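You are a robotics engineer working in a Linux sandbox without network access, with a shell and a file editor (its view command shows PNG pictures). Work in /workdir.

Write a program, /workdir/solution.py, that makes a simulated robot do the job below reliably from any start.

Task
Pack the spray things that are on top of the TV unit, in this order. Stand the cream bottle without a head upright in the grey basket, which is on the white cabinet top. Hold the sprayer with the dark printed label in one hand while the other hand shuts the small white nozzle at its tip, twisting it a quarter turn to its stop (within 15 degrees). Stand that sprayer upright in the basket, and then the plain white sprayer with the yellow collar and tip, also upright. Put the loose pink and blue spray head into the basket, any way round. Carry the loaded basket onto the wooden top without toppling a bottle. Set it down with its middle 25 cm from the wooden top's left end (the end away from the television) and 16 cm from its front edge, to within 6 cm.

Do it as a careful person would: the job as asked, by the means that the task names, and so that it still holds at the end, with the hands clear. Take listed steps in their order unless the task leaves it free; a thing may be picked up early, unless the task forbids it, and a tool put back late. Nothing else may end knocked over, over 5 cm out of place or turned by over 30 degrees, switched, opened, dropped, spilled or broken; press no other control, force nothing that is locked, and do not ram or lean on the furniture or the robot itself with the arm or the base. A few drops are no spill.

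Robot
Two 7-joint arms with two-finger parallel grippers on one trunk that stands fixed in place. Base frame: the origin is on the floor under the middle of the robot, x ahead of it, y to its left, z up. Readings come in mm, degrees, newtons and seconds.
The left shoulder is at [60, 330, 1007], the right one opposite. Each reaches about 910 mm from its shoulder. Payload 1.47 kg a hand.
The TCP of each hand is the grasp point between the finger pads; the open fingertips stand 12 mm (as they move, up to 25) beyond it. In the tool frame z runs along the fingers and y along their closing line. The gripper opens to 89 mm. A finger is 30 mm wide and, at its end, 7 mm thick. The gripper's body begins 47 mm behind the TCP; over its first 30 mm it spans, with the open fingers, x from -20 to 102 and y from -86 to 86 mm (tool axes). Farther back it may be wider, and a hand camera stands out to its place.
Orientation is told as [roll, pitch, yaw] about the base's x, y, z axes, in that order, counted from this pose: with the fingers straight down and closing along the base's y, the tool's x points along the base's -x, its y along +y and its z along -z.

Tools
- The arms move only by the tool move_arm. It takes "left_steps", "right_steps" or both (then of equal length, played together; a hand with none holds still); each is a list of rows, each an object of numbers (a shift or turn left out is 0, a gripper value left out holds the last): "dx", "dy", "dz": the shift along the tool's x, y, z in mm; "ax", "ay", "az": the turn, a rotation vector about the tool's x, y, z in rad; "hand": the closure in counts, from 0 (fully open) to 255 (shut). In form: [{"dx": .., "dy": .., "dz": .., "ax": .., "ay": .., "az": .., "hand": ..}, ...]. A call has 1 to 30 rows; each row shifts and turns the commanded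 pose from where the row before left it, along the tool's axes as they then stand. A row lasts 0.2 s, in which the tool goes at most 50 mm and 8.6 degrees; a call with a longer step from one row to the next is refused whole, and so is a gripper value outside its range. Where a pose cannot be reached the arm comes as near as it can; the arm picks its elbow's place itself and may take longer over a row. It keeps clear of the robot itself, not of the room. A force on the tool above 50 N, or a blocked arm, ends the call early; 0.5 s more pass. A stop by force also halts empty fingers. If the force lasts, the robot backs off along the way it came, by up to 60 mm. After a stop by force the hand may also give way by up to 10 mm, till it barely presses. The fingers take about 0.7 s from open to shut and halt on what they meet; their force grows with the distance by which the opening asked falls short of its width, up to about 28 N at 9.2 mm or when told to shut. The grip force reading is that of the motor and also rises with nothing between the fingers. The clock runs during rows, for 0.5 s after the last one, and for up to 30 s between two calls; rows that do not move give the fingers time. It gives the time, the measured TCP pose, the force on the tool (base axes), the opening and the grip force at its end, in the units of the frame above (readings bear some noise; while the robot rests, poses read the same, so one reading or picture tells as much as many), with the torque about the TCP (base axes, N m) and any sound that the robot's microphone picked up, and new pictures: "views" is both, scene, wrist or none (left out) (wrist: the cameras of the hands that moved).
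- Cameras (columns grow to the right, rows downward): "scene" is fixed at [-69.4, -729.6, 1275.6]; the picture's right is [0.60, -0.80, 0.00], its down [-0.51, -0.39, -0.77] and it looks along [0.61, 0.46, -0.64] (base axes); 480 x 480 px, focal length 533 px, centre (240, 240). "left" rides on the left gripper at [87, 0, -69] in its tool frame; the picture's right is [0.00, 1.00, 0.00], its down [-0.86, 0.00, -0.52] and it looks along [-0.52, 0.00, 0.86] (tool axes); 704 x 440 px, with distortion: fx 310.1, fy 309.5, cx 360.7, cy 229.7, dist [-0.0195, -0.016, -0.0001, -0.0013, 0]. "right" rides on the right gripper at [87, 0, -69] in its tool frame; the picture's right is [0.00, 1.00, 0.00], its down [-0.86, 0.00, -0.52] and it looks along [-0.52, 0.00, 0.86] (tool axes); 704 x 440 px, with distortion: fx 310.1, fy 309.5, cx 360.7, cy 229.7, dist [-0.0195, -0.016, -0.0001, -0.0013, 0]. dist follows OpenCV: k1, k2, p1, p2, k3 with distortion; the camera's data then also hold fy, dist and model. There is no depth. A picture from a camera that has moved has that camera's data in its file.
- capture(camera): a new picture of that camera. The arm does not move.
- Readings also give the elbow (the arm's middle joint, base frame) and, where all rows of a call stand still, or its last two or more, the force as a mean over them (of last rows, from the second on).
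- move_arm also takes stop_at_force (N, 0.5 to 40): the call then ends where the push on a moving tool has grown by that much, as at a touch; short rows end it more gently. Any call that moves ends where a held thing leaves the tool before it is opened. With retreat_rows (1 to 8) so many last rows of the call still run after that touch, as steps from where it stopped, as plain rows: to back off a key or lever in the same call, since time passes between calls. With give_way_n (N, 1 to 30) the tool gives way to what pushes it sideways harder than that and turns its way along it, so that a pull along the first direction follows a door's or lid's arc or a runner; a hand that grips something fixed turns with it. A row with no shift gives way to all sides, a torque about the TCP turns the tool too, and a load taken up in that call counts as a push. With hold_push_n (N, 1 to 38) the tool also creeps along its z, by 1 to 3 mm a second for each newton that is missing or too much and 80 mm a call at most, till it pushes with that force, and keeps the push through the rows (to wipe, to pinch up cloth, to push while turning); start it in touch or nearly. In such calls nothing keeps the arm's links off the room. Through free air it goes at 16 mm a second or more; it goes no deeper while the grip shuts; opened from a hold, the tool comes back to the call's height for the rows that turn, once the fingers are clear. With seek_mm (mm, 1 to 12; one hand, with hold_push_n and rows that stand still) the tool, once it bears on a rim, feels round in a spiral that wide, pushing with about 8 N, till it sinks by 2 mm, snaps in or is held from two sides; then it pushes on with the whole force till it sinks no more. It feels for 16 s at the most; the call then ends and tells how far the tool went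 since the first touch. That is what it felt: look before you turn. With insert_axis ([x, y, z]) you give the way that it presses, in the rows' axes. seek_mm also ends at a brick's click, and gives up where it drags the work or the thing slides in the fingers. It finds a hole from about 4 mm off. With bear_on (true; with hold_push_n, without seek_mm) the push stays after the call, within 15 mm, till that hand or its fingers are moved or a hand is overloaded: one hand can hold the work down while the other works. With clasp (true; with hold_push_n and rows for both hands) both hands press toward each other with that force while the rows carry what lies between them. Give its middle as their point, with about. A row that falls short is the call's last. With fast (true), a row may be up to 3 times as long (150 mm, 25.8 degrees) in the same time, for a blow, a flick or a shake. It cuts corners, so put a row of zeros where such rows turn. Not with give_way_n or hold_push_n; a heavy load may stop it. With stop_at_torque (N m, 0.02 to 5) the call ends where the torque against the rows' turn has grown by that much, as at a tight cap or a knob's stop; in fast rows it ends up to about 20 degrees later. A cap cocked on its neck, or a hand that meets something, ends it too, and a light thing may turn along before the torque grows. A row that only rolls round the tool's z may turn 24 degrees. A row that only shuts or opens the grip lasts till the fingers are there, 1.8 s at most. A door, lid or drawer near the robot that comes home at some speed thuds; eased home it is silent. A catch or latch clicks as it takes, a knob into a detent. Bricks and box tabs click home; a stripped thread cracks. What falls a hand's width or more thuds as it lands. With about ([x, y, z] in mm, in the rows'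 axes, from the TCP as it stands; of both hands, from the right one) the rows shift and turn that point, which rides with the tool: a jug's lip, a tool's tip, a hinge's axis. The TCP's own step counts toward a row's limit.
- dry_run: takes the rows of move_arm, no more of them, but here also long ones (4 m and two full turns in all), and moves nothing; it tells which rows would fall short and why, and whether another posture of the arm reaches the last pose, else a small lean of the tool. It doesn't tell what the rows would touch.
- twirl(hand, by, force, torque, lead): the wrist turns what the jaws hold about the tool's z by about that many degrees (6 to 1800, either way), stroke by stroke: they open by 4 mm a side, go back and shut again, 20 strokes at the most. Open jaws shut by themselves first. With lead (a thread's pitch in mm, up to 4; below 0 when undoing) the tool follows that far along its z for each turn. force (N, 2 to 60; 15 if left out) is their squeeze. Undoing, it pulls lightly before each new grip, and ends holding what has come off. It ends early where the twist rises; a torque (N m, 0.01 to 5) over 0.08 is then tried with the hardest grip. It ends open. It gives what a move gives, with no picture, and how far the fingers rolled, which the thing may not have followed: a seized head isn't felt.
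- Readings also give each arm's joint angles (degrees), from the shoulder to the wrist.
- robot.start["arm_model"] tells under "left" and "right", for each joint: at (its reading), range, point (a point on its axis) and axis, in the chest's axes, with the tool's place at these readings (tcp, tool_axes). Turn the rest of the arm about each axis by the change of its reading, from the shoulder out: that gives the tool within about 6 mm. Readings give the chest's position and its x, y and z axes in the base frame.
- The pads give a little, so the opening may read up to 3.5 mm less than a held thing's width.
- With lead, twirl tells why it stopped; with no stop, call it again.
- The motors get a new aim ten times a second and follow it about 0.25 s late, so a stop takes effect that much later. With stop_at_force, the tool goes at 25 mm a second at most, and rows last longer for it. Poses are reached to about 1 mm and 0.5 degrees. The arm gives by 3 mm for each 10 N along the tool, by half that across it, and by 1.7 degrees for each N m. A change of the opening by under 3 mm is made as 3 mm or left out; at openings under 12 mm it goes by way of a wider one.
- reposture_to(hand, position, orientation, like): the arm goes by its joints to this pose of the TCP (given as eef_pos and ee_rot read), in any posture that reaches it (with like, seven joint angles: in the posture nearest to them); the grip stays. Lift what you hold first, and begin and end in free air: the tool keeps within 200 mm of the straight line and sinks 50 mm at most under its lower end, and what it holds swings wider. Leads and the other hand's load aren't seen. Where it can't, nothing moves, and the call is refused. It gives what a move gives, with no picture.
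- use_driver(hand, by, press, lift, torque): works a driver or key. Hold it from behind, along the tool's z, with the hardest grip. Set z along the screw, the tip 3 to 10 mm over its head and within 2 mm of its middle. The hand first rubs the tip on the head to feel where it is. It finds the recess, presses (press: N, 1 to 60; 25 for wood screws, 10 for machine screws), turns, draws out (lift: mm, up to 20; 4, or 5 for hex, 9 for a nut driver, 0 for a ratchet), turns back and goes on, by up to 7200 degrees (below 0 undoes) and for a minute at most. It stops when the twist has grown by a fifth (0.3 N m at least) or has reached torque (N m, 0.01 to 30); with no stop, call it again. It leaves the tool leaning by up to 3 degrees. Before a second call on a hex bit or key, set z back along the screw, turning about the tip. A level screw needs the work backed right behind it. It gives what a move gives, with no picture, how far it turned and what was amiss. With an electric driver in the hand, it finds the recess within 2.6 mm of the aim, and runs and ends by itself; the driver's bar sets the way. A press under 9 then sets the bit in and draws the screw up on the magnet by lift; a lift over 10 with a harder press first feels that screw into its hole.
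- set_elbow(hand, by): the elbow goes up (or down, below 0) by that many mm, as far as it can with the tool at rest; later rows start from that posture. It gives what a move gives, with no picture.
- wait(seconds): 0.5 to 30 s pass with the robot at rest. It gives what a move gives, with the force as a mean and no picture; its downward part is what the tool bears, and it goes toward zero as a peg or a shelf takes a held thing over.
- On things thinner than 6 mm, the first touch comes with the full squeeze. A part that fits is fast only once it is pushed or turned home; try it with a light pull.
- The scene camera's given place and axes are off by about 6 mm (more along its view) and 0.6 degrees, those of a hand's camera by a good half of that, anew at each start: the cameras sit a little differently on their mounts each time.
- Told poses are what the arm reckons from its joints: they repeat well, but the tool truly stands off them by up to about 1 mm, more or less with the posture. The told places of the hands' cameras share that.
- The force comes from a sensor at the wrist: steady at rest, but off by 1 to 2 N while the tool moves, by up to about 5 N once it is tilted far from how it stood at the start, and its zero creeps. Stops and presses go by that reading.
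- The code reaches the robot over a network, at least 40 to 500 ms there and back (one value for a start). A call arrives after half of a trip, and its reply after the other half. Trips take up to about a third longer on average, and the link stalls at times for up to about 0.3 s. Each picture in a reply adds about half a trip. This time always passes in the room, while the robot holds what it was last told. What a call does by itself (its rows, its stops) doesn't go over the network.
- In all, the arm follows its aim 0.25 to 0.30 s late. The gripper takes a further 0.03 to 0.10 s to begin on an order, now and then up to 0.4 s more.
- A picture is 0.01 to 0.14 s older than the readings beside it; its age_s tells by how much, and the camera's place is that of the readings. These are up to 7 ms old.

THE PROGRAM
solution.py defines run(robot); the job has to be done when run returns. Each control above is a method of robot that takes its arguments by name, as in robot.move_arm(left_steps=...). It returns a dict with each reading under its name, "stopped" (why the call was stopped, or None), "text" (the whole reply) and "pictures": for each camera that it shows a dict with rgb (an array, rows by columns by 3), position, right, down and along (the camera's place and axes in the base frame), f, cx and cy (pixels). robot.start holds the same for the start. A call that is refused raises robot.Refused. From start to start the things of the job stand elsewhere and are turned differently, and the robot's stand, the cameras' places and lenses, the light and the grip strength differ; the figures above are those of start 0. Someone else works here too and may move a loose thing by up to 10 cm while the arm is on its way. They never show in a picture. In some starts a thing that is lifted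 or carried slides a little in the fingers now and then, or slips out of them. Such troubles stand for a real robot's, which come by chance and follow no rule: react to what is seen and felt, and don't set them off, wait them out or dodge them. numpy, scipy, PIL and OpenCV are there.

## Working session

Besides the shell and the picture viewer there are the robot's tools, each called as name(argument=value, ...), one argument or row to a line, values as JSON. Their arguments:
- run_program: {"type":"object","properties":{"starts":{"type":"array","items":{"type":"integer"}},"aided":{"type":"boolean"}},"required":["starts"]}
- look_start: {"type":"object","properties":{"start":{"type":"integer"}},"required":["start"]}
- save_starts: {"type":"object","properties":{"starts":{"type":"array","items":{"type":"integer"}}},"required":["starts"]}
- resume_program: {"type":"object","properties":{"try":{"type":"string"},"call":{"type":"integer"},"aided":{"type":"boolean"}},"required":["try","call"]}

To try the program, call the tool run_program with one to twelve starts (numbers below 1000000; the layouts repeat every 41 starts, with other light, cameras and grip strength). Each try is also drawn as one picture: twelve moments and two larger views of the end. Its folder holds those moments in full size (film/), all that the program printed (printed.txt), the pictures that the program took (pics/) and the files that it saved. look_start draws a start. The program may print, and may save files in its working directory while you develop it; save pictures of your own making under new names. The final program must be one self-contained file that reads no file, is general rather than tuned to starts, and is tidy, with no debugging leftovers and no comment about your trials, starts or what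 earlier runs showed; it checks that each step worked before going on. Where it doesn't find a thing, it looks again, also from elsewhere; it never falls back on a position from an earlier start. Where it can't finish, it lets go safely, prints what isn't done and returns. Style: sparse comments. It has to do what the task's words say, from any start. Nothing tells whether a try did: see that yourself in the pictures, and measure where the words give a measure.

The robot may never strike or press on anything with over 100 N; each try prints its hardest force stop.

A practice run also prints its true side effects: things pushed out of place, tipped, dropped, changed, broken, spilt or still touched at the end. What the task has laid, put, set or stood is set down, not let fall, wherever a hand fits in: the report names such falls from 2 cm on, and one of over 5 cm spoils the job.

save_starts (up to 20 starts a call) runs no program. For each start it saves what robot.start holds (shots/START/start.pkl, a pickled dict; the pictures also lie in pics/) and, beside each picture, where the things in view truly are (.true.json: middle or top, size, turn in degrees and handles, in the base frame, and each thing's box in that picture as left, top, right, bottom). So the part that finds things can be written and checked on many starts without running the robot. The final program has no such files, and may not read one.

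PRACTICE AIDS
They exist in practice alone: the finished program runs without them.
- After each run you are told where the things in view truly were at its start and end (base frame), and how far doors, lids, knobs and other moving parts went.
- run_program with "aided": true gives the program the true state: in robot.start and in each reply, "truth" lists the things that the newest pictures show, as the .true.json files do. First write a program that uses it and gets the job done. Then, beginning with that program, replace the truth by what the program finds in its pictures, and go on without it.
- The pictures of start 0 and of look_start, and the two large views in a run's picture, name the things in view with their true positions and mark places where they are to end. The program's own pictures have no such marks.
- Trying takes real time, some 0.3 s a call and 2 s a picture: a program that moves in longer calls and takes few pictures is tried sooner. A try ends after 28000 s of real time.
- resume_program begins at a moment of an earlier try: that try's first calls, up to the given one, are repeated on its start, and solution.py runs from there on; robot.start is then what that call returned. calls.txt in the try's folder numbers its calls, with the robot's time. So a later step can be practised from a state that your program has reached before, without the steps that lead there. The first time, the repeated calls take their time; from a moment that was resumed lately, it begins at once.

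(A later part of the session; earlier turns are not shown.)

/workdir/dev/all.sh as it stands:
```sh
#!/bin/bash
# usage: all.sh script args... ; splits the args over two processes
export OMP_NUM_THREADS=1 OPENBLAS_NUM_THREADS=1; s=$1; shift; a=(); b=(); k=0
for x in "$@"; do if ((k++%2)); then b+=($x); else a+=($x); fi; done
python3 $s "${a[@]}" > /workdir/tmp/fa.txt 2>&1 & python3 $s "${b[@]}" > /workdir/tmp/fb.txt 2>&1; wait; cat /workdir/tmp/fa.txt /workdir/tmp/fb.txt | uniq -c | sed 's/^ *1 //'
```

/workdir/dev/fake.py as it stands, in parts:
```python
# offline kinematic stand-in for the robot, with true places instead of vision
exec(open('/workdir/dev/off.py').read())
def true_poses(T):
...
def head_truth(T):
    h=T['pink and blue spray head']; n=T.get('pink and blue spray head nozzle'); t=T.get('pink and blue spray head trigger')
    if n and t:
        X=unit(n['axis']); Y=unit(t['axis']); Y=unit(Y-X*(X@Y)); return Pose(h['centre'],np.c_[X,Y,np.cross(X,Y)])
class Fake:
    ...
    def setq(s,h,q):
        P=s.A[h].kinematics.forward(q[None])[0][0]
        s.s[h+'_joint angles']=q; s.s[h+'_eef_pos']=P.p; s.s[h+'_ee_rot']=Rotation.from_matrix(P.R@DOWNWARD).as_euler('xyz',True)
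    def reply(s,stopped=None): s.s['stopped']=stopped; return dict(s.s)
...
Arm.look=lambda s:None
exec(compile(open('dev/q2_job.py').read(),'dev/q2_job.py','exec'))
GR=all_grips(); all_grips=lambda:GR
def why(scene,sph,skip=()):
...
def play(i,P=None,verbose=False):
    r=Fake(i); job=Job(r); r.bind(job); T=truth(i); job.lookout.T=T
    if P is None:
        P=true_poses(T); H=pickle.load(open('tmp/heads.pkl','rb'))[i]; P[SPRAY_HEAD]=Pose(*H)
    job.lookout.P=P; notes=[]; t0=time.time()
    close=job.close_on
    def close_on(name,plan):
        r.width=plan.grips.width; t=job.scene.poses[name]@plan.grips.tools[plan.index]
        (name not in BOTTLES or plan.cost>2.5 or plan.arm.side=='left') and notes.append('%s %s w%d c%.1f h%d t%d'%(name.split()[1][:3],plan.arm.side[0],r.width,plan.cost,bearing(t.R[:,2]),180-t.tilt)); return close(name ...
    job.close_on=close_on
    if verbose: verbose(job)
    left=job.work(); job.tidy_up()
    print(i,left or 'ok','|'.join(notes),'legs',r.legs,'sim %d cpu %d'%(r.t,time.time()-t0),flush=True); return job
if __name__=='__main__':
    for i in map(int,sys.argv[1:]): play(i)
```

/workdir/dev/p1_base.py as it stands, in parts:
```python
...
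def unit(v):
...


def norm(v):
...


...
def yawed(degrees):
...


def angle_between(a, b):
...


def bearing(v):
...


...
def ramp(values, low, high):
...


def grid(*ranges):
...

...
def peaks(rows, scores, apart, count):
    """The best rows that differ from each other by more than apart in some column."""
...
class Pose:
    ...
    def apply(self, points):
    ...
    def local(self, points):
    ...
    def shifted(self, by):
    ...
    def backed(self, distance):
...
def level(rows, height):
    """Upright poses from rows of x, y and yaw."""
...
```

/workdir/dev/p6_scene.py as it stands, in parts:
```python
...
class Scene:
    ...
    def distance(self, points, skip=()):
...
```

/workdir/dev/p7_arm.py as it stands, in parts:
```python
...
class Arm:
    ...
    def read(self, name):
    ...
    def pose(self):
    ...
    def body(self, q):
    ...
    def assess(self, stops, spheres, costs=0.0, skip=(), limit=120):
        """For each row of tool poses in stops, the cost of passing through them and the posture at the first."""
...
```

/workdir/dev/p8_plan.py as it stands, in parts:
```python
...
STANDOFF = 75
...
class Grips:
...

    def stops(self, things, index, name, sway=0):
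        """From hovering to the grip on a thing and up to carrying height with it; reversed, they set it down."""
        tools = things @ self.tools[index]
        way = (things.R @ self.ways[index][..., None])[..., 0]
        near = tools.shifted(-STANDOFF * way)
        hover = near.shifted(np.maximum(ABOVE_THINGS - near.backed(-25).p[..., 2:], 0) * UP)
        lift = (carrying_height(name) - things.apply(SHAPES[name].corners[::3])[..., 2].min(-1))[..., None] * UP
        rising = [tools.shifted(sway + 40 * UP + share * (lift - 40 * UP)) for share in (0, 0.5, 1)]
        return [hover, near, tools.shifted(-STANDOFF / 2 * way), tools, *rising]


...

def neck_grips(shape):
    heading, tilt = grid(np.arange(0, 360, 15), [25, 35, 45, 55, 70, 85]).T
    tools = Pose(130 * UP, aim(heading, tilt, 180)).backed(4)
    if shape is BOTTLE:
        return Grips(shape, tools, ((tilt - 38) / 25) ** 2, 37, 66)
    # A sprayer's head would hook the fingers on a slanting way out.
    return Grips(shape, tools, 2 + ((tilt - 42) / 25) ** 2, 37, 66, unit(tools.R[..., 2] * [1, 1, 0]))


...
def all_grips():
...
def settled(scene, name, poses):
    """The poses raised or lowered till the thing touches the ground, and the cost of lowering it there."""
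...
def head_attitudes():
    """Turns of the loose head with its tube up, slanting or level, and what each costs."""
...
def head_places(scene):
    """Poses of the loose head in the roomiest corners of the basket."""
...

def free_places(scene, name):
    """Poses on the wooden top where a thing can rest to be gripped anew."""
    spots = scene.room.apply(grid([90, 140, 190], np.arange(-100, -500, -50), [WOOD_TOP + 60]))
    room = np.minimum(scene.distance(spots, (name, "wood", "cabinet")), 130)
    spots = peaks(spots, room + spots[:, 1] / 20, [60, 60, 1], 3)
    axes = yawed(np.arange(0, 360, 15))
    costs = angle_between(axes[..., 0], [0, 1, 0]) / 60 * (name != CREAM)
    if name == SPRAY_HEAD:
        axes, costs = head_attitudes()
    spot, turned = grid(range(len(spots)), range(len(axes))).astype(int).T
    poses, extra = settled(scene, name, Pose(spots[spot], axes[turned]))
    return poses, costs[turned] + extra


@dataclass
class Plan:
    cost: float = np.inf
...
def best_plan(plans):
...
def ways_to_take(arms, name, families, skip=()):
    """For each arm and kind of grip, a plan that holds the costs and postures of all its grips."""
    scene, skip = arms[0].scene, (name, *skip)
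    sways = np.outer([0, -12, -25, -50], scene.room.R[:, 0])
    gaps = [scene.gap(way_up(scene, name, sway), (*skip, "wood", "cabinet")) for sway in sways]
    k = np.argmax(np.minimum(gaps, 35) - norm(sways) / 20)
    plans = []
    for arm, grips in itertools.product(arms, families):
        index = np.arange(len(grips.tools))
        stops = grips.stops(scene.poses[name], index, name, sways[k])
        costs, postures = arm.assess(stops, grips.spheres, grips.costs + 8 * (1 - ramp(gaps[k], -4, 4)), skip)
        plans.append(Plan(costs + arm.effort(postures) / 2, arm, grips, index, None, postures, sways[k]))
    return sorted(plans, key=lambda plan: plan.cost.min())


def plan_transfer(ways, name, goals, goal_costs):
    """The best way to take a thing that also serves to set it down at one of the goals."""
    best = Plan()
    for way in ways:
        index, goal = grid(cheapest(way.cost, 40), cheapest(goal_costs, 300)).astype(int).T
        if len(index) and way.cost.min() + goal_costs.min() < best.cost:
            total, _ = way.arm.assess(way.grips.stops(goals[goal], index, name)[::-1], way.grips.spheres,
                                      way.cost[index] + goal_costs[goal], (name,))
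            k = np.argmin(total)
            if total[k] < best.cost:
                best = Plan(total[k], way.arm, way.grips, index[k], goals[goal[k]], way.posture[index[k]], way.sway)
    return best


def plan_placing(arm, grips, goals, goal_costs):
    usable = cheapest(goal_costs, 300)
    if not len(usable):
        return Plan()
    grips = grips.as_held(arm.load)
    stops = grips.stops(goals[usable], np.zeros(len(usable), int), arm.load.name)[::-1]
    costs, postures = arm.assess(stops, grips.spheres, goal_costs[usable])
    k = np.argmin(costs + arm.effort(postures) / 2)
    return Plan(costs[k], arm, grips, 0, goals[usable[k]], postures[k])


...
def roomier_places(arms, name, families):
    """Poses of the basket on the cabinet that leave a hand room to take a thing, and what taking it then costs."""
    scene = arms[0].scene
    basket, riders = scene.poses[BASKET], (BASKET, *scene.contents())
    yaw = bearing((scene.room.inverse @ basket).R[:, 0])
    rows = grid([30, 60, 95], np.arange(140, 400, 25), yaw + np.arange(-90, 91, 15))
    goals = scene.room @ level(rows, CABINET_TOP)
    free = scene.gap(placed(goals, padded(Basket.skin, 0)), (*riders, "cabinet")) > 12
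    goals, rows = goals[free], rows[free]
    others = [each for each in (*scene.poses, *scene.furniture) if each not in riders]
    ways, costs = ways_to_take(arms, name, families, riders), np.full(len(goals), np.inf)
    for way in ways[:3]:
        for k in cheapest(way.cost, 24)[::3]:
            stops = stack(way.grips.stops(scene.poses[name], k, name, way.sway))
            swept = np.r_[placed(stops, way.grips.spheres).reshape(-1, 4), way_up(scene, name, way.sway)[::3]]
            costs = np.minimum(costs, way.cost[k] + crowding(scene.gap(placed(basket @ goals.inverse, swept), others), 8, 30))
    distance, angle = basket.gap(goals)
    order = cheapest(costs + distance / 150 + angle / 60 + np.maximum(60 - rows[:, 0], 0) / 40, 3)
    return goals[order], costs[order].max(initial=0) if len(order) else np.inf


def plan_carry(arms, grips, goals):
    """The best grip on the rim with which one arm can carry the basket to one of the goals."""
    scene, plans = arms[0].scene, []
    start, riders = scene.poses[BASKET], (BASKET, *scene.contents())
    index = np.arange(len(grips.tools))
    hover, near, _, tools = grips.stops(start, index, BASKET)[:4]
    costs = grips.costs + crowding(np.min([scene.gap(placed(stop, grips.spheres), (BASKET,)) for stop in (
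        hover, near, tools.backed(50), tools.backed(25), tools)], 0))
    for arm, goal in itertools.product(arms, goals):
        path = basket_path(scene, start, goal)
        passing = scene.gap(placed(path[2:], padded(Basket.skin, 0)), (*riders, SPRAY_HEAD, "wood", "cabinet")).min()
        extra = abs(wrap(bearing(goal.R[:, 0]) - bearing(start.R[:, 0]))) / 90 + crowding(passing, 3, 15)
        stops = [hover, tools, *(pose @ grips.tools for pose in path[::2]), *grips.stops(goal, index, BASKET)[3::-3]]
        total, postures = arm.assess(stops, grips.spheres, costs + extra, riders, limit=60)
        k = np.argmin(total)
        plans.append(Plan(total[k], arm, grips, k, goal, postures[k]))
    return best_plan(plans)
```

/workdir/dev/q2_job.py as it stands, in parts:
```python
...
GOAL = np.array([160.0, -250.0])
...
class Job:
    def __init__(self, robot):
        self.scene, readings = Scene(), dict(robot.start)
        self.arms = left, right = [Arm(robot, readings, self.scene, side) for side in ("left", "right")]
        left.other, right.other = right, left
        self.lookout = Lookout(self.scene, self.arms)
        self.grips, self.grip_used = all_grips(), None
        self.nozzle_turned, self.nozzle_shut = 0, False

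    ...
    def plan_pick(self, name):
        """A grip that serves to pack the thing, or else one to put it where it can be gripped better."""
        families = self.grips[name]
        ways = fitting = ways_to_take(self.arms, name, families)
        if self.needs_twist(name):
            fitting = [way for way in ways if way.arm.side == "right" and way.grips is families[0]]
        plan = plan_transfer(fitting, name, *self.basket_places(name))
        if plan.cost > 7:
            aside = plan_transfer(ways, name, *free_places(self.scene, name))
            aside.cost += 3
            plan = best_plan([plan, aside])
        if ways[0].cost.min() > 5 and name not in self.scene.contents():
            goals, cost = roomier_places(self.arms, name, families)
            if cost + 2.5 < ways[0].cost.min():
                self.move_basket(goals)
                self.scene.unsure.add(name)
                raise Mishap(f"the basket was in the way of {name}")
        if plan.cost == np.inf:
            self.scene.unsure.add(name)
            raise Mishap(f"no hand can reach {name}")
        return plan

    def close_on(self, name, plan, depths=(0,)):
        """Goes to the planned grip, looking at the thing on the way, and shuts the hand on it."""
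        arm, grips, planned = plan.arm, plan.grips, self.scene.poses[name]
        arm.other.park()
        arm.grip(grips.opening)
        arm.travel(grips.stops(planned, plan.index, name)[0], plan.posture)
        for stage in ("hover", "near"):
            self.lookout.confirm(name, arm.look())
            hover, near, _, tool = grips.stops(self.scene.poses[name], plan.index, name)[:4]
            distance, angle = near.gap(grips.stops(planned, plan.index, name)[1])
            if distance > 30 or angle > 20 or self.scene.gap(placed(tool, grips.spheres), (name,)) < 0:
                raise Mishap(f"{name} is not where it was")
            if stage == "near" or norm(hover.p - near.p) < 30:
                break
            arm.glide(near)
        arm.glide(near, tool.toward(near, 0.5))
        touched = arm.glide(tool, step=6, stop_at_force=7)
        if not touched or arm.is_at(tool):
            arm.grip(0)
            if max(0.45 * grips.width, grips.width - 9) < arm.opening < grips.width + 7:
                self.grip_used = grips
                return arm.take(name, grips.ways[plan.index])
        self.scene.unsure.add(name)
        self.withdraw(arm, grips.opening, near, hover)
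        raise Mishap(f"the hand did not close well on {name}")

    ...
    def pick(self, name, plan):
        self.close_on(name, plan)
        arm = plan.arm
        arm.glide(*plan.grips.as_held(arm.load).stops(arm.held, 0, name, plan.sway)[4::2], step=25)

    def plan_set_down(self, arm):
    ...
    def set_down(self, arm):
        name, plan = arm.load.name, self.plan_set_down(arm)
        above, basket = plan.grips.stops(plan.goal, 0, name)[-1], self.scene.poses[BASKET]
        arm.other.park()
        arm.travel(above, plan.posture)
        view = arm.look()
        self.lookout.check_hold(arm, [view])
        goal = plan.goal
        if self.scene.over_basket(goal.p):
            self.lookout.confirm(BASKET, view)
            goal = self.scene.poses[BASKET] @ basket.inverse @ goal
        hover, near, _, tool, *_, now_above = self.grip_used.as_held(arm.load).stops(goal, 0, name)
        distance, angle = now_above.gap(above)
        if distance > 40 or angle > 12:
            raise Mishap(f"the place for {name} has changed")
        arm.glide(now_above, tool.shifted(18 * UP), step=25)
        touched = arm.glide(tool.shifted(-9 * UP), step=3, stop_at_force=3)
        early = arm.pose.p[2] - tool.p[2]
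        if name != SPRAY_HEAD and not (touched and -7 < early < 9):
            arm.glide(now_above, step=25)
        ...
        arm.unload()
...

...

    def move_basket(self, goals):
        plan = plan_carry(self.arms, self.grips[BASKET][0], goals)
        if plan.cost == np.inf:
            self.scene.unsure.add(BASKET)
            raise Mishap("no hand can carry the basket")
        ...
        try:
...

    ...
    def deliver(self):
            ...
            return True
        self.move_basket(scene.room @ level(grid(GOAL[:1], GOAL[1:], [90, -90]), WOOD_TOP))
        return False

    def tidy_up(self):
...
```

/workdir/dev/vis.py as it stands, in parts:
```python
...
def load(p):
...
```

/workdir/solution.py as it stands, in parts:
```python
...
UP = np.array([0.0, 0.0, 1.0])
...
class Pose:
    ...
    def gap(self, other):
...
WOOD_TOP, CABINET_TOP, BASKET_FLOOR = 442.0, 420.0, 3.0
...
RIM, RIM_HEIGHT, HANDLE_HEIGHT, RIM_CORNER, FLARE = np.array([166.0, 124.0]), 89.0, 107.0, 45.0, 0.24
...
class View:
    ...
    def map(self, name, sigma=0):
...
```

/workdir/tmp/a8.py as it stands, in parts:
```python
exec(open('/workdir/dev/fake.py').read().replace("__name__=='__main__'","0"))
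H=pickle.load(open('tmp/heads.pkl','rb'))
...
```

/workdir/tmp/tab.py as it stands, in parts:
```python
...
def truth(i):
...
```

View /workdir/tmp/m.png

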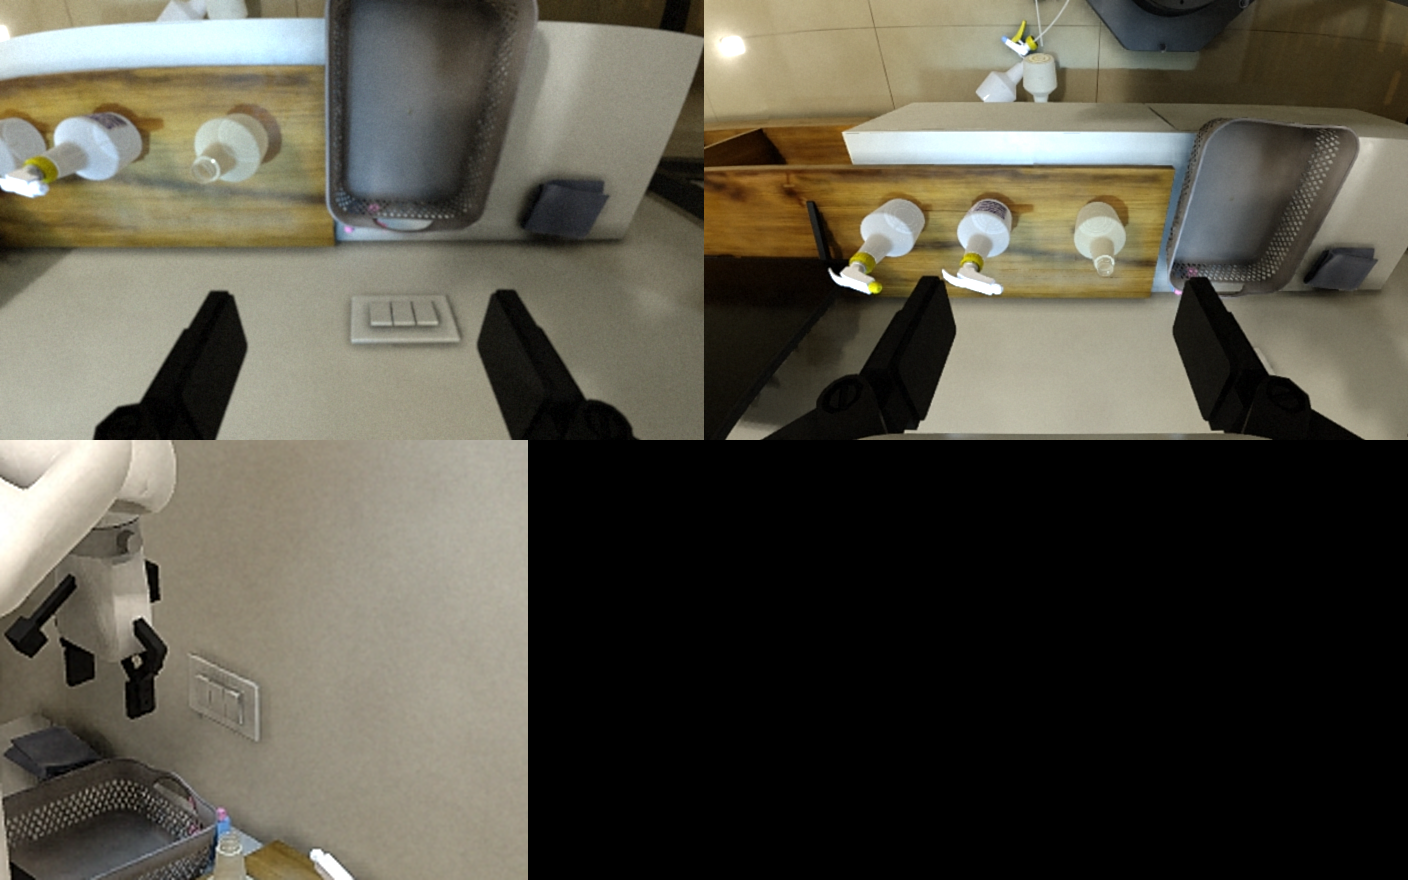

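```bash
cd /workdir && python3 - <<'E'
exec(open('/workdir/dev/off.py').read())
H=pickle.load(open('tmp/heads.pkl','rb'))
print([ (i,truth(i)['pink and blue spray head']['yaw'],truth(i)['pink and blue spray head']['tilt']) for i in (10,33,34,0,32)])
def mk(X,Z): X=unit(X); Z=unit(Z-X*(X@Z)); return np.c_[X,np.cross(Z,X),Z]
H[17]=(H[17][0],mk(np.array([.02,-.11,.99]),np.array([-.03,-.99,-.11])))
print(H[28][1].round(2)*100)
pickle.dump(H,open('tmp/heads.pkl','wb'))
s=open('dev/q2_job.py').read()
s=s.replace("""            aside.cost += 3
            plan = best_plan([plan, aside])
""","""            aside.cost += 3 + 5 * self.lifted.count(name)
            plan = best_plan([plan, aside])
""")
s=s.replace("self.grips, self.grip_used = all_grips(), None","self.grips, self.grip_used, self.lifted = all_grips(), None, []")
s=s.replace("""        self.close_on(name, plan)
        arm = plan.arm
""","""        self.close_on(name, plan)
        self.lifted.append(name)
        arm = plan.arm
""")
s=s.replace("""    def move_basket(self, goals):
        plan = plan_carry(self.arms, self.grips[BASKET][0], goals)
        if plan.cost == np.inf:
""","""    def move_basket(self, plan):
        if plan.cost == np.inf:
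""")
s=s.replace("""                self.move_basket(goals)
""","""                self.move_basket(plan_carry(self.arms, self.grips[BASKET][0], goals))
""")
s=s.replace("""        self.move_basket(scene.room @ level(grid(GOAL[:1], GOAL[1:], [90, -90]), WOOD_TOP))
        return False
""","""        grips, = self.grips[BASKET]
        plan = plan_carry(self.arms, grips, scene.room @ level(grid(GOAL[:1], GOAL[1:], [90, -90]), WOOD_TOP))
        if plan.cost > 8 and basket.p[1] > 215:
            # Neither hand spans the whole way with ease, so the basket first comes nearer along the cabinet.
            halfway = plan_carry(self.arms, grips, scene.room @ level(grid([80], [190], [90, -90]), CABINET_TOP))
            halfway.cost += 4
            plan = best_plan([plan, halfway])
        self.move_basket(plan)
        return False
""")
open('dev/q2_job.py','w').write(s)
E
time dev/all.sh dev/fake.py $(seq 0 39)
```

```text
[(10, -90.0, 85), (33, -88.0, 85), (34, -87.0, 85), (0, -176.0, 96), (32, -2.0, 96)]
[[-37. -71.  60.]
 [ 38.  47.  79.]
 [-85.  52.  10.]]
Trying again: the basket was in the way of the pink and blue spray head.
0 ok cre l w37 c0.3 h-105 t35|bas l w3 c1.9 h93 t13|pin l w4 c2.6 h-32 t15|bas l w3 c4.1 h-60 t20 legs 23 sim 201 cpu 11
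Trying again: the basket was in the way of the pink and blue spray head.
2 ok bas r w3 c0.0 h65 t13|pin l w4 c0.7 h-21 t16|bas r w3 c1.8 h65 t13 legs 22 sim 194 cpu 21
4 ok cre l w37 c0.4 h-120 t35|pin r w4 c2.8 h2 t35|bas r w3 c0.6 h0 t13 legs 21 sim 173 cpu 9
Trying again: the basket was in the way of the pink and blue spray head.
6 ok bas r w3 c0.0 h92 t13|pin l w4 c0.9 h-19 t36|bas r w3 c1.4 h91 t13 legs 23 sim 194 cpu 18
8 ok pin r w4 c0.5 h-42 t21|bas r w3 c1.7 h98 t13 legs 18 sim 161 cpu 8
10 ok cre l w37 c0.4 h-75 t35|pin l w16 c10.1 h-29 t9|bas r w3 c0.2 h0 t13 legs 20 sim 170 cpu 8
12 ok cre l w37 c0.4 h-90 t35|pin l w4 c0.6 h-42 t29|bas r w3 c2.6 h86 t13 legs 20 sim 167 cpu 11
Trying again: the basket was in the way of the pink and blue spray head.
14 ok cre l w37 c0.2 h-120 t35|bas r w3 c0.0 h101 t13|pin l w4 c4.5 h-15 t29|bas r w3 c1.5 h100 t13 legs 22 sim 192 cpu 15
16 ok cre l w37 c0.2 h-105 t35|pin l w4 c3.4 h-14 t22|bas r w3 c0.2 h0 t13 legs 20 sim 169 cpu 7
Trying again: the basket was in the way of the pink and blue spray head.
18 ok bas r w3 c0.3 h96 t13|pin l w4 c1.3 h-13 t29|bas r w3 c1.6 h110 t13 legs 21 sim 189 cpu 14
20 ok cre l w37 c0.3 h-105 t35|pin r w4 c4.6 h0 t42|bas r w3 c0.2 h0 t13 legs 19 sim 166 cpu 8
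22 ok cre l w37 c0.3 h-120 t35|pin l w4 c3.4 h-24 t12|bas r w3 c1.0 h76 t13 legs 22 sim 171 cpu 8
24 ok cre l w37 c0.3 h-120 t35|pin r w4 c1.7 h130 t20|bas r w3 c0.5 h-6 t13 legs 21 sim 173 cpu 8
Trying again: the basket was in the way of the pink and blue spray head.
26 ok cre l w37 c0.5 h-75 t35|bas l w3 c1.2 h-89 t13|pin l w4 c0.8 h-55 t38|bas r w3 c1.7 h42 t20 legs 23 sim 195 cpu 16
Trying again: the basket was in the way of the pink and blue spray head.
28 ok bas r w3 c0.0 h58 t13|pin r w4 c2.5 h35 t34|bas r w3 c2.5 h58 t13 legs 22 sim 196 cpu 10
Trying again: the basket was in the way of the pink and blue spray head.
30 ok bas l w3 c0.5 h0 t13|pin l w4 c1.5 h-9 t33|bas r w3 c0.5 h0 t13 legs 22 sim 194 cpu 15
Trying again: the basket was in the way of the pink and blue spray head.
Stopping: too many tries.
32 ['packing the pink and blue spray head', 'carrying the basket'] bas l w3 c0.1 h6 t13|pin r w16 c9.0 h6 t29|pin r w21 c9.5 h-179 t2|pin r w21 c14.3 h179 t2|pin r w21 c19.3 h179 t2|pin r w21 c24.3 h179 t2|pin r w21 c29.3 h179 t2|pin r w21 c34.3 h179 t2 legs 22 sim 281 cpu 28
Trying again: the basket was in the way of the pink and blue spray head.
34 ok bas r w3 c0.0 h0 t13|pin l w16 c6.7 h-6 t27|pin r w16 c4.7 h-77 t8|bas r w3 c1.4 h0 t13 legs 25 sim 221 cpu 10
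36 ok cre l w37 c0.4 h-90 t35|pin r w4 c3.0 h-34 t18|bas r w3 c0.4 h0 t13 legs 20 sim 168 cpu 9
Trying again: the basket was in the way of the pink and blue spray head.
38 ok cre l w37 c0.3 h-105 t35|bas r w3 c0.0 h0 t13|pin r w4 c3.6 h59 t58|bas r w3 c0.3 h0 t13 legs 20 sim 189 cpu 10
1 ok cre l w37 c0.3 h-120 t35|pin l w4 c5.4 h-2 t25|bas r w3 c1.2 h83 t13 legs 21 sim 171 cpu 7
Trying again: the basket was in the way of the pink and blue spray head.
3 ok cre l w37 c0.3 h-105 t35|bas r w3 c0.5 h97 t13|pin r w4 c2.3 h14 t22|bas r w3 c1.6 h96 t13 legs 19 sim 185 cpu 16
Trying again: the basket was in the way of the pink and blue spray head.
5 ok cre l w37 c0.3 h-60 t35|bas r w3 c0.4 h0 t13|pin r w4 c2.3 h8 t35|bas r w3 c0.4 h0 t13 legs 22 sim 195 cpu 11
Trying again: the basket was in the way of the pink and blue spray head.
7 ok cre l w37 c0.3 h-120 t35|bas r w3 c0.2 h-5 t13|pin r w55 c9.6 h-25 t45|pin r w4 c0.5 h111 t9|bas r w3 c1.2 h-19 t13 legs 24 sim 219 cpu 14
      8 Trying again: the right arm has no clear way.
Stopping: too many tries.
9 ['packing the labelled sprayer', 'packing the plain sprayer', 'packing the pink and blue spray head', 'carrying the basket'] cre l w37 c0.3 h-105 t35 legs 12 sim 91 cpu 14
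11 ok pin r w4 c3.5 h27 t47|bas r w3 c2.8 h35 t20 legs 21 sim 170 cpu 6
Trying again: the basket was in the way of the pink and blue spray head.
13 ok cre l w37 c1.1 h-45 t45|bas l w3 c0.1 h74 t13|pin l w4 c2.3 h-34 t37|bas r w3 c1.3 h25 t20 legs 23 sim 195 cpu 11
15 ok cre l w37 c0.5 h-105 t45|pin r w4 c0.4 h55 t19|bas r w3 c2.1 h94 t13 legs 20 sim 166 cpu 12
Trying again: the basket was in the way of the pink and blue spray head.
17 ok bas l w3 c0.7 h87 t13|pin l w16 c3.3 h18 t17|bas r w3 c1.7 h87 t13 legs 21 sim 189 cpu 13
19 ok cre l w37 c0.5 h-105 t45|pin r w4 c2.8 h29 t32|bas r w3 c1.7 h96 t13 legs 21 sim 171 cpu 9
21 ok cre l w37 c0.5 h-60 t35|pin r w4 c0.3 h79 t25|bas r w3 c1.3 h91 t13 legs 19 sim 164 cpu 11
Trying again: the basket was in the way of the pink and blue spray head.
23 ok cre l w37 c0.2 h-120 t35|bas l w3 c0.0 h96 t13|pin r w4 c6.9 h18 t40|bas r w3 c2.8 h96 t13 legs 22 sim 192 cpu 14
25 ok pin l w4 c0.8 h-46 t14|bas r w3 c2.0 h111 t13 legs 22 sim 174 cpu 10
27 ok pin l w4 c0.5 h-43 t19|bas r w3 c0.4 h-11 t13 legs 23 sim 178 cpu 8
Trying again: the basket was in the way of the pink and blue spray head.
29 ok cre l w37 c0.7 h-45 t24|bas l w3 c1.3 h-92 t13|pin r w4 c0.5 h113 t35|bas r w3 c1.3 h88 t13 legs 23 sim 195 cpu 27
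31 ok cre l w37 c0.3 h-120 t35|pin r w4 c2.5 h2 t10|bas r w3 c2.0 h107 t13 legs 18 sim 162 cpu 8
33 ok cre l w37 c0.9 h-60 t35|pin l w16 c3.7 h-10 t21|bas l w3 c6.6 h0 t13|bas r w3 c0.7 h0 t13 legs 24 sim 201 cpu 8
Trying again: the basket was in the way of the pink and blue spray head.
35 ok cre l w37 c0.3 h-120 t35|bas r w3 c0.3 h0 t13|pin l w4 c0.4 h-36 t30|bas r w3 c0.5 h15 t13 legs 21 sim 191 cpu 21
Trying again: the basket was in the way of the pink and blue spray head.
37 ok cre r w37 c3.0 h-30 t35|lab r w17 c2.6 h89 t41|bas l w3 c0.5 h51 t20|pin l w4 c1.2 h-4 t29|bas r w3 c2.4 h66 t20 legs 24 sim 198 cpu 13
Trying again: the basket was in the way of the pink and blue spray head.
39 ok cre l w37 c0.4 h-60 t35|bas r w3 c0.5 h79 t13|pin r w4 c0.3 h11 t33|bas r w3 c1.1 h78 t13 legs 20 sim 184 cpu 16
real	4m19.748s
user	8m24.981s
sys	0m6.584s
```

```bash
cd /workdir && python3 - <<'E'
s=open('dev/p8_plan.py').read()
s=s.replace("""    sways = np.outer([0, -12, -25, -50], scene.room.R[:, 0])
""","""    sways = np.r_[[np.zeros(3)], *(size * yawed(np.arange(0, 360, 45))[..., 0] for size in (12, 25, 50))]
""")
open('dev/p8_plan.py','w').write(s)
E
cat > tmp/a9.py <<'E'
exec(open('/workdir/dev/fake.py').read().replace("__name__=='__main__'","0"))
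TRIES=3
route=Arm.route
def r2(s,end):
    try: return route(s,end)
    except Mishap:
        q=s.read('joint angles'); print('ROUTE',s.side,q,end,s.other.read('joint angles'),s.other.pose.p); t,g=s.gap(q+np.linspace(0,1,9)[:,None]*(end-q)); print(g,t.p.T,sep='\n'); print(why(s.scene,s.body(q+np.linspace(0,1,9)[:,None]*(end-q))[1])); raise SystemExit
Arm.route=r2
def hook(job):
    pp=job.plan_pick
    def plan_pick(name):
        if name==SPRAY_HEAD:
            sc=job.scene; P=sc.poses[name]; print('head',sc.room.local(P.p),'Z',P.R[:,2]*100,'X',P.R[:,0]*100,'basket',sc.room.local(sc.poses[BASKET].p),bearing(sc.poses[BASKET].R[:,0]))
            ways=ways_to_take(job.arms,name,job.grips[name]); goals,gc=head_places(sc)
            print([(w.arm.side[0],w.grips.width,w.cost.min().round(1),np.isfinite(w.cost).sum(),plan_transfer([w],name,goals,gc).cost) for w in ways],ways[0].sway,np.sort(gc)[[0,10,100]])
        return pp(name)
    job.plan_pick=plan_pick
for i in map(int,sys.argv[1:]):
    try: play(i,verbose=hook)
    except SystemExit: pass
E
dev/all.sh tmp/a9.py 9 32 2 35
```

```text
ROUTE right [-21.4  48.4  37.7 128.9  -4.6  -3.2 -62.7] [ 28.5  51.4   7.4  88.3   4.5  11.3 -17.6] [-15.3 -21.4  -0.  160.6   0.1  30.7  -0.3] [390. 420. 860.]
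[46.  41.6 35.3 20.2 -3.9 -1.3 -3.9  4.9  4.9]
[[ 534.   554.4  574.7  594.3  612.9  629.5  643.4  653.5  658.7]
 [-108.   -96.5  -82.2  -64.5  -43.   -17.2   13.    47.9   87.2]
 [ 684.7  681.   680.5  683.8  691.1  702.5  718.3  738.3  762.7]]
{'the basket': (-1, 192), 'e spray head': (-3, 155)}
head [236.  70. 514.] Z [ -1.4 -29.2 -95.6] X [ -1.7 -95.6  29.2] basket [ 91. 173. 420.] 155.0
[('l', 4.4, np.float64(2.4), np.int64(37), np.float64(2.3689356870171228)), ('r', 4.4, np.float64(3.2), np.int64(27), np.float64(3.2553583777749893)), ('l', 4.4, np.float64(4.4), np.int64(42), np.float64(4.429736853501494)), ('r', 4.4, np.float64(5.0), np.int64(57), np.float64(5.031812077278926)), ('l', 33, np.float64(inf), np.int64(0), inf), ('l', 21.5, np.float64(inf), np.int64(0), inf), ('l', 16, np.float64(inf), np.int64(0), inf), ('l', 55, np.float64(inf), np.int64(0), inf), ('r', 33, np.float64(inf), np.int64(0), inf), ('r', 21.5, np.float64(inf), np.int64(0), inf), ('r', 16, np.float64(inf), np.int64(0), inf), ('r', 55, np.float64(inf), np.int64(0), inf)] [ 17.7 -17.7   0. ] [0.  0.  0.7]
2 ok pin l w4 c2.4 h-45 t15|bas r w3 c0.8 h65 t13 legs 21 sim 169 cpu 17
head [216. 121. 442.] Z [ -4.3 -99.5  -8.7] X [-99.5   3.5   9.6] basket [ 50. 174. 420.] 97.0
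[('l', 4.4, np.float64(inf), np.int64(0), inf), ('l', 4.4, np.float64(inf), np.int64(0), inf), ('l', 33, np.float64(inf), np.int64(0), inf), ('l', 21.5, np.float64(inf), np.int64(0), inf), ('l', 16, np.float64(inf), np.int64(0), inf), ('l', 55, np.float64(inf), np.int64(0), inf), ('r', 4.4, np.float64(inf), np.int64(0), inf), ('r', 4.4, np.float64(inf), np.int64(0), inf), ('r', 33, np.float64(inf), np.int64(0), inf), ('r', 21.5, np.float64(inf), np.int64(0), inf), ('r', 16, np.float64(inf), np.int64(0), inf), ('r', 55, np.float64(inf), np.int64(0), inf)] [ 35.4 -35.4   0. ] [0.  0.  0.6]
Trying again: the basket was in the way of the pink and blue spray head.
head [216. 121. 442.] Z [ -4.3 -99.5  -8.7] X [-99.5   3.5   9.6] basket [ 60.  290.  418.9] 97.00021391134855
[('r', 16, np.float64(4.4), np.int64(77), inf), ('l', 16, np.float64(6.7), np.int64(39), inf), ('l', 4.4, np.float64(inf), np.int64(0), inf), ('l', 4.4, np.float64(inf), np.int64(0), inf), ('l', 33, np.float64(inf), np.int64(0), inf), ('l', 21.5, np.float64(inf), np.int64(0), inf), ('l', 55, np.float64(inf), np.int64(0), inf), ('r', 4.4, np.float64(inf), np.int64(0), inf), ('r', 4.4, np.float64(inf), np.int64(0), inf), ('r', 33, np.float64(inf), np.int64(0), inf), ('r', 21.5, np.float64(inf), np.int64(0), inf), ('r', 55, np.float64(inf), np.int64(0), inf)] [0. 0. 0.] [0.  0.  0.6]
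head [ 190.  -100.   480.6] Z [-99.9   0.   -3.5] X [-3.5  0.  99.9] basket [ 60.  290.  418.9] 97.00021391134855
[('r', 21.5, np.float64(0.2), np.int64(118), inf), ('r', 4.4, np.float64(1.2), np.int64(120), inf), ('r', 16, np.float64(1.4), np.int64(120), inf), ('r', 33, np.float64(1.7), np.int64(70), inf), ('r', 55, np.float64(2.2), np.int64(19), inf), ('r', 4.4, np.float64(2.8), np.int64(117), inf), ('l', 21.5, np.float64(2.8), np.int64(59), inf), ('l', 16, np.float64(3.6), np.int64(107), inf), ('l', 4.4, np.float64(inf), np.int64(0), inf), ('l', 4.4, np.float64(inf), np.int64(0), inf), ('l', 33, np.float64(inf), np.int64(0), inf), ('l', 55, np.float64(inf), np.int64(0), inf)] [-12.   0.   0.] [0.  0.  0.6]
Stopping: too many tries.
32 ['packing the pink and blue spray head', 'carrying the basket'] bas l w3 c0.1 h6 t13|pin r w16 c9.0 h6 t29|pin r w21 c9.5 h-179 t2 legs 22 sim 187 cpu 16
head [251.  24. 513.] Z [ 10.4  -1.1 -99.4] X [99.4 -1.7 10.5] basket [119. 170. 420.] -89.99999999999999
[('r', 4.4, np.float64(0.3), np.int64(118), np.float64(0.29989832529165683)), ('l', 4.4, np.float64(0.3), np.int64(106), np.float64(0.3437400393056895)), ('r', 4.4, np.float64(2.3), np.int64(117), np.float64(2.311351272850821)), ('l', 4.4, np.float64(2.5), np.int64(104), np.float64(2.460311528891973)), ('l', 33, np.float64(inf), np.int64(0), inf), ('l', 21.5, np.float64(inf), np.int64(0), inf), ('l', 16, np.float64(inf), np.int64(0), inf), ('l', 55, np.float64(inf), np.int64(0), inf), ('r', 33, np.float64(inf), np.int64(0), inf), ('r', 21.5, np.float64(inf), np.int64(0), inf), ('r', 16, np.float64(inf), np.int64(0), inf), ('r', 55, np.float64(inf), np.int64(0), inf)] [ -0. -50.   0.] [0.  0.  0.7]
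35 ok cre l w37 c0.3 h-120 t35|pin r w4 c0.3 h-23 t12|bas r w3 c0.4 h0 t13 legs 18 sim 163 cpu 19
```

```bash
cd /workdir && python3 - <<'E'
import re
s=open('dev/p8_plan.py').read()
a=s.index('    def stops('); b=s.index('def neck_grips')
s=s[:a]+'''    def stops(self, scene, name, things, index=0, sway=0):
        """From hovering to the grip on a thing and up to carrying height with it; reversed, they set it down."""
        tools = things @ self.tools[index]
        way = (things.R @ self.ways[index][..., None])[..., 0]
        near = tools.shifted(-STANDOFF * way)
        hover = near.shifted(np.maximum(ABOVE_THINGS - near.backed(-25).p[..., 2:], 0) * UP)
        lift = carrying_height(scene, name, things.p) - things.apply(SHAPES[name].corners[::3])[..., 2].min(-1)
        rising = [tools.shifted(sway + np.multiply.outer(40 + share * (lift - 40), UP)) for share in (0, 0.5, 1)]
        return [hover, near, tools.shifted(-STANDOFF / 2 * way), tools, *rising]


def carrying_height(scene, name, places):
    """Just above the basket's handles, or above all things where a taller one stands near."""
    low = CABINET_TOP + HANDLE_HEIGHT + 38
    points = np.concatenate([pose.apply(SHAPES[each].skin) for each, pose in scene.poses.items() if each != name])
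    tall = points[points[:, 2] > low - 15, :2]
    crowded = norm(places[..., None, :2] - tall).min(-1, initial=FAR) < 70
    return np.where(crowded | (name == SPRAY_HEAD), ABOVE_THINGS - 15, low)


'''+s[b:]
s=s.replace("grips.stops(scene.poses[name], index, name, sways[k])","grips.stops(scene, name, scene.poses[name], index, sways[k])")
s=s.replace("""            total, _ = way.arm.assess(way.grips.stops(goals[goal], index, name)[::-1], way.grips.spheres,
                                      way.cost[index] + goal_costs[goal], (name,))
""","""            stops = way.grips.stops(way.arm.scene, name, goals[goal], index)[::-1]
            total, _ = way.arm.assess(stops, way.grips.spheres, way.cost[index] + goal_costs[goal], (name,))
""")
s=s.replace("grips.stops(goals[usable], np.zeros(len(usable), int), arm.load.name)[::-1]","grips.stops(arm.scene, arm.load.name, goals[usable])[::-1]")
s=s.replace("way.grips.stops(scene.poses[name], k, name, way.sway)","way.grips.stops(scene, name, scene.poses[name], k, way.sway)")
s=s.replace("grips.stops(start, index, BASKET)[:4]","grips.stops(scene, BASKET, start, index)[:4]")
s=s.replace("*grips.stops(goal, index, BASKET)[3::-3]","*grips.stops(scene, BASKET, goal, index)[3::-3]")
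a=s.index('def free_places'); b=s.index('@dataclass\nclass Plan')
s=s[:a]+'''def free_places(scene, name):
    """Poses on the wooden top where a thing can rest to be gripped anew, best where both hands get at it."""
    spots = scene.room.apply(grid([70, 110, 150, 190], np.arange(-70, -500, -40), [WOOD_TOP + 60]))
    room = scene.distance(spots, (name, "wood", "cabinet"))
    costs = 4 * (1 - ramp(room, 50, 120)) + norm(np.abs(spots[:, :2]) + [0, 330]) / 100
    chosen = peaks(np.c_[spots, costs - costs.min()], -costs, [50, 50, 1, FAR], 3)
    axes = yawed(np.arange(0, 360, 15))
    costs = angle_between(axes[..., 0], [0, 1, 0]) / 60 * (name != CREAM)
    if name == SPRAY_HEAD:
        axes, costs = head_attitudes()
    spot, turned = grid(range(len(chosen)), range(len(axes))).astype(int).T
    poses, extra = settled(scene, name, Pose(chosen[spot, :3], axes[turned]))
    return poses, chosen[spot, 3] + costs[turned] + extra


'''+s[b:]
open('dev/p8_plan.py','w').write(s)
s=open('dev/q2_job.py').read()
s=s.replace("grips.stops(planned, plan.index, name)","grips.stops(self.scene, name, planned, plan.index)")
s=s.replace("grips.stops(self.scene.poses[name], plan.index, name)","grips.stops(self.scene, name, self.scene.poses[name], plan.index)")
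s=s.replace("stops(arm.held, 0, name, plan.sway)","stops(self.scene, name, arm.held, sway=plan.sway)")
s=s.replace("plan.grips.stops(plan.goal, 0, name)","plan.grips.stops(self.scene, name, plan.goal)")
s=s.replace("stops(goal, 0, name)","stops(self.scene, name, goal)")
open('dev/q2_job.py','w').write(s)
E
grep -n "stops(" dev/q2_job.py; time dev/all.sh dev/fake.py 9 32 34 7 0 1 10 23 
```

```text
78:        arm.travel(grips.stops(self.scene, name, planned, plan.index)[0], plan.posture)
81:            hover, near, _, tool = grips.stops(self.scene, name, self.scene.poses[name], plan.index)[:4]
82:            distance, angle = near.gap(grips.stops(self.scene, name, planned, plan.index)[1])
107:        arm.glide(*plan.grips.as_held(arm.load).stops(self.scene, name, arm.held, sway=plan.sway)[4::2], step=25)
120:        above, basket = plan.grips.stops(self.scene, name, plan.goal)[-1], self.scene.poses[BASKET]
129:        hover, near, _, tool, *_, now_above = self.grip_used.as_held(arm.load).stops(self.scene, name, goal)
9 ok cre l w37 c0.3 h-105 t35|pin l w4 c0.8 h12 t20|bas r w3 c2.3 h80 t13 legs 21 sim 172 cpu 11
Trying again: the basket was in the way of the pink and blue spray head.
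34 ok bas r w3 c0.0 h0 t13|pin l w16 c6.5 h-6 t27|pin l w4 c3.8 h-113 t25|bas r w3 c0.3 h0 t13 legs 24 sim 217 cpu 16
Trying again: the basket was in the way of the pink and blue spray head.
0 ok cre l w37 c0.3 h-105 t35|bas l w3 c1.9 h93 t13|pin l w4 c2.6 h-32 t15|bas l w3 c4.1 h-60 t20 legs 23 sim 201 cpu 13
10 ok cre l w37 c0.4 h-75 t35|pin l w16 c7.0 h-29 t9|bas r w3 c0.2 h0 t13 legs 20 sim 170 cpu 7
Trying again: the basket was in the way of the pink and blue spray head.
32 ok bas l w3 c0.1 h6 t13|pin r w16 c8.8 h6 t29|pin l w4 c0.5 h-64 t27|bas r w3 c1.0 h55 t20 legs 26 sim 224 cpu 20
Trying again: the basket was in the way of the pink and blue spray head.
7 ok cre l w37 c0.3 h-120 t35|bas r w3 c0.2 h-5 t13|pin r w55 c9.8 h-25 t45|pin l w4 c2.8 h-51 t13|bas r w3 c1.2 h-19 t13 legs 27 sim 228 cpu 14
1 ok cre l w37 c0.3 h-120 t35|pin l w4 c5.8 h19 t36|bas r w3 c1.2 h83 t13 legs 21 sim 171 cpu 8
23 ok cre l w37 c0.2 h-120 t35|pin r w4 c6.9 h18 t40|bas r w3 c2.9 h96 t13 legs 19 sim 165 cpu 9
real	0m55.989s
user	1m44.924s
sys	0m2.471s
```

```bash
cd /workdir
python3 - <<'E'
exec(open('/workdir/dev/off.py').read())
T=truth(3)
for k,v in T.items(): print(k,{a:b for a,b in v.items() if a not in('name','box','handles')} if 'spray' in k else '')
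for k in ('spray bottle','garden sprayer','triggerless sprayer'):
    R=np.array([[*(np.array(truth(i)[k]['centre'])-np.array(truth(i)['wooden tv unit top']['top'])*[1,1,0]-[-160,281,0]),truth(i)[k]['yaw']] for i in range(40) if k in truth(i)])
    print(k,len(R),R.min(0),R.max(0))
print([np.round(truth(i).get('triggerless white spray head nozzle',{}).get('axis',[0,0])[:2],1).tolist() for i in range(0,40,3)])
E
ls runs runs/008_start4 runs/008_start4/pics | head -120 | tr '\n' ' '; cat dev/vis.py tmp/tab.py
```

```text
spray bottle {'centre': [498.0, -185.0, 519.0], 'size': [91.0, 91.0, 155.0], 'yaw': 91.0, 'tilt': 0, 'foot_top_z': [442.0, 597.0]}
grey basket 
garden sprayer {'centre': [452.0, -370.0, 519.0], 'size': [91.0, 91.0, 155.0], 'yaw': -90.0, 'tilt': 0, 'foot_top_z': [442.0, 597.0]}
triggerless white spray head nozzle {'centre': [452.0, -321.0, 645.0], 'moves': 'turns', 'axis': [0.0, 0.93, 0.37], 'pivot': [452.0, -327.0, 643.0], 'now': 90.0, 'shut_open': [0.0, 90.0]}
triggerless sprayer {'centre': [452.0, -540.0, 519.0], 'size': [91.0, 91.0, 155.0], 'yaw': -90.0, 'tilt': 0, 'foot_top_z': [442.0, 597.0]}
pink and blue spray head {'centre': [665.0, -85.0, 513.0], 'size': [75.0, 33.0, 189.0], 'yaw': 4.0, 'tilt': 174, 'foot_top_z': [415.0, 611.0]}
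basket 
wooden tv unit top 
triggerless white spray head {'centre': [452.0, -366.0, 550.0], 'size': [82.0, 33.0, 199.0], 'yaw': -90.0, 'tilt': 0, 'foot_top_z': [450.0, 649.0]}
triggerless yellow-tipped spray head nozzle {'centre': [452.0, -491.0, 645.0], 'moves': 'turns', 'axis': [0.0, 0.93, 0.37], 'pivot': [452.0, -497.0, 643.0], 'now': 90.0, 'shut_open': [0.0, 90.0]}
triggerless yellow-tipped spray head {'centre': [452.0, -536.0, 550.0], 'size': [82.0, 33.0, 199.0], 'yaw': -90.0, 'tilt': 0, 'foot_top_z': [450.0, 649.0]}
wall lights switch 
tv light switch 
ceiling light switch 
spray bottle 40 [  35. -238.  519. -177.] [146. -46. 519. 179.]
garden sprayer 40 [  34. -365.  519.  -90.] [ 144. -206.  519.  -90.]
triggerless sprayer 40 [  34. -535.  519.  -90.] [ 144. -376.  519.  -90.]
[[0.0, 0.9], [0.0, 0.9], [0.0, 0.9], [0.0, 0.9], [0.0, 0.9], [0.0, 0.9], [0.0, 0.9], [0.0, 0.9], [0.0, 0.9], [0.0, 0.9], [0.0, 0.9], [0.0, 0.9], [0.0, 0.9], [0.0, 0.9]]
runs: 003_start0 004_start0 005_start15 006_start1 007_start18 007_start4 008_start18 008_start4  runs/008_start4: calls.txt film film.png log.txt pics printed.txt solution.py  runs/008_start4/pics: 000_left.json 000_left.png 000_right.json 000_right.png 000_scene.json 000_scene.png 002_left.json 002_left.png 005_right.json 005_right.png 008_right.json 008_right.png 012_right.json 012_right.png 018_right.json 018_right.png 022_right.json 022_right.png 025_right.json 025_right.png 028_right.json 028_right.png 033_left.json 033_left.png 034_left.json 034_left.png 034_scene.json 034_scene.png 035_right.json 035_right.png 038_left.json 038_left.png 038_scene.json 038_scene.png 041_right.json 041_right.png 049_right.json 049_right.png 053_right.json 053_right.png 056_right.json 056_right.png 062_right.json 062_right.png 068_left.json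 068_left.png 075_left.json 075_left.png 078_left.json 078_left.png 080_left.json 080_left.png 083_scene.json 083_scene.png 086_left.json 086_left.png 091_left.json 091_left.png 098_right.json 098_right.png 106_left.json 106_left.png 106_right.json 106_right.png 110_left.json 110_left.png 110_right.json 110_right.png 114_left.json 114_left.png 114_right.json 114_right.png 117_left.json 117_left.png 117_right.json 117_right.png import json,numpy as np,cv2
from PIL import Image
def load(p):
    p=p.replace('.png','')
    d=json.load(open(p+'.json')); d['rgb']=np.array(Image.open(p+'.png').convert('RGB'))
    return d
def proj(d,P):
    R=np.array([d['right'],d['down'],d['along']],float)
    c=(np.asarray(P,float)-np.array(d['position']))@R.T
    z=np.maximum(c[...,2],1e-3); x=c[...,0]/z; y=c[...,1]/z
    k1,k2,p1,p2,k3=d.get('dist',[0]*5)
    r=np.minimum(x*x+y*y,2.6); s=1+k1*r+k2*r*r+k3*r**3
    return np.stack([d['f']*(x*s+2*p1*x*y+p2*(r+2*x*x))+d['cx'],d.get('fy',d['f'])*(y*s+p1*(r+2*y*y)+2*p2*x*y)+d['cy']],-1)
def ortho(d,o,u,v,ur,vr,s=3,grid=10,gain=1.0):
    U,V=np.meshgrid(np.arange(ur[0],ur[1],1/s),np.arange(vr[1],vr[0],-1/s))
    px=proj(d,np.array(o)+U[...,None]*np.array(u)+V[...,None]*np.array(v)).astype(np.float32)
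    im=cv2.remap(d['rgb'],px[...,0],px[...,1],cv2.INTER_CUBIC)
    im=np.clip(im*float(gain),0,255).astype(np.uint8)
    if grid:
      for a in range(int(np.ceil(ur[0]/grid))*grid,ur[1],grid):
        for b in range(int(np.ceil(vr[0]/grid))*grid,vr[1],grid):
            cv2.circle(im,(int((a-ur[0])*s),int((vr[1]-b)*s)),1,(255,0,0) if a%(5*grid)==0 or b%(5*grid)==0 else (0,255,0),-1)
      for a in range(int(np.ceil(ur[0]/grid/5))*grid*5,ur[1],grid*5): cv2.putText(im,str(a),(int((a-ur[0])*s)-8,12),0,.4,(0,255,255))
      for b in range(int(np.ceil(vr[0]/grid/5))*grid*5,vr[1],grid*5): cv2.putText(im,str(b),(0,int((vr[1]-b)*s)+4),0,.4,(0,255,255))
    return im
def tile(ims,nc,out='tmp/m.png'):
    h=max(i.shape[0] for i in ims); w=max(i.shape[1] for i in ims)
    o=np.zeros((h*((len(ims)+nc-1)//nc),w*nc,3),np.uint8)
    for k,i in enumerate(ims): o[(k//nc)*h:(k//nc)*h+i.shape[0],(k%nc)*w:(k%nc)*w+i.shape[1]]=i
    Image.fromarray(o).save(out)
import json,pickle,glob,sys
import numpy as np
def truth(i):
    T={}
    for c in ['scene','left','right']:
        for t in json.load(open(f'shots/{i}/pics/000_{c}.true.json'))['things']:
            T[t['name']]=t
    return T
if __name__=='__main__':
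  names=set()
  for i in range(40):
    T=truth(i); names|=set(T)
    d=pickle.load(open(f'shots/{i}/start.pkl','rb'))
    def f(n,k='centre'):
        t=T.get(n)
        if not t: return '   --   '
        return '(%d,%d,%d)y%d'%(*t[k],t.get('yaw',0))
    h=T.get('pink and blue spray head',{})
    print(i,'W',f('wooden tv unit top','top'),'B',f('basket'),'cr',f('spray bottle'),'G',f('garden sprayer'),'T',f('triggerless sprayer'),'H',f('pink and blue spray head'),'t',h.get('tilt'),h.get('foot_top_z'),'sw',T.get('wall lights switch',{}).get('centre'))
  print(names)
```

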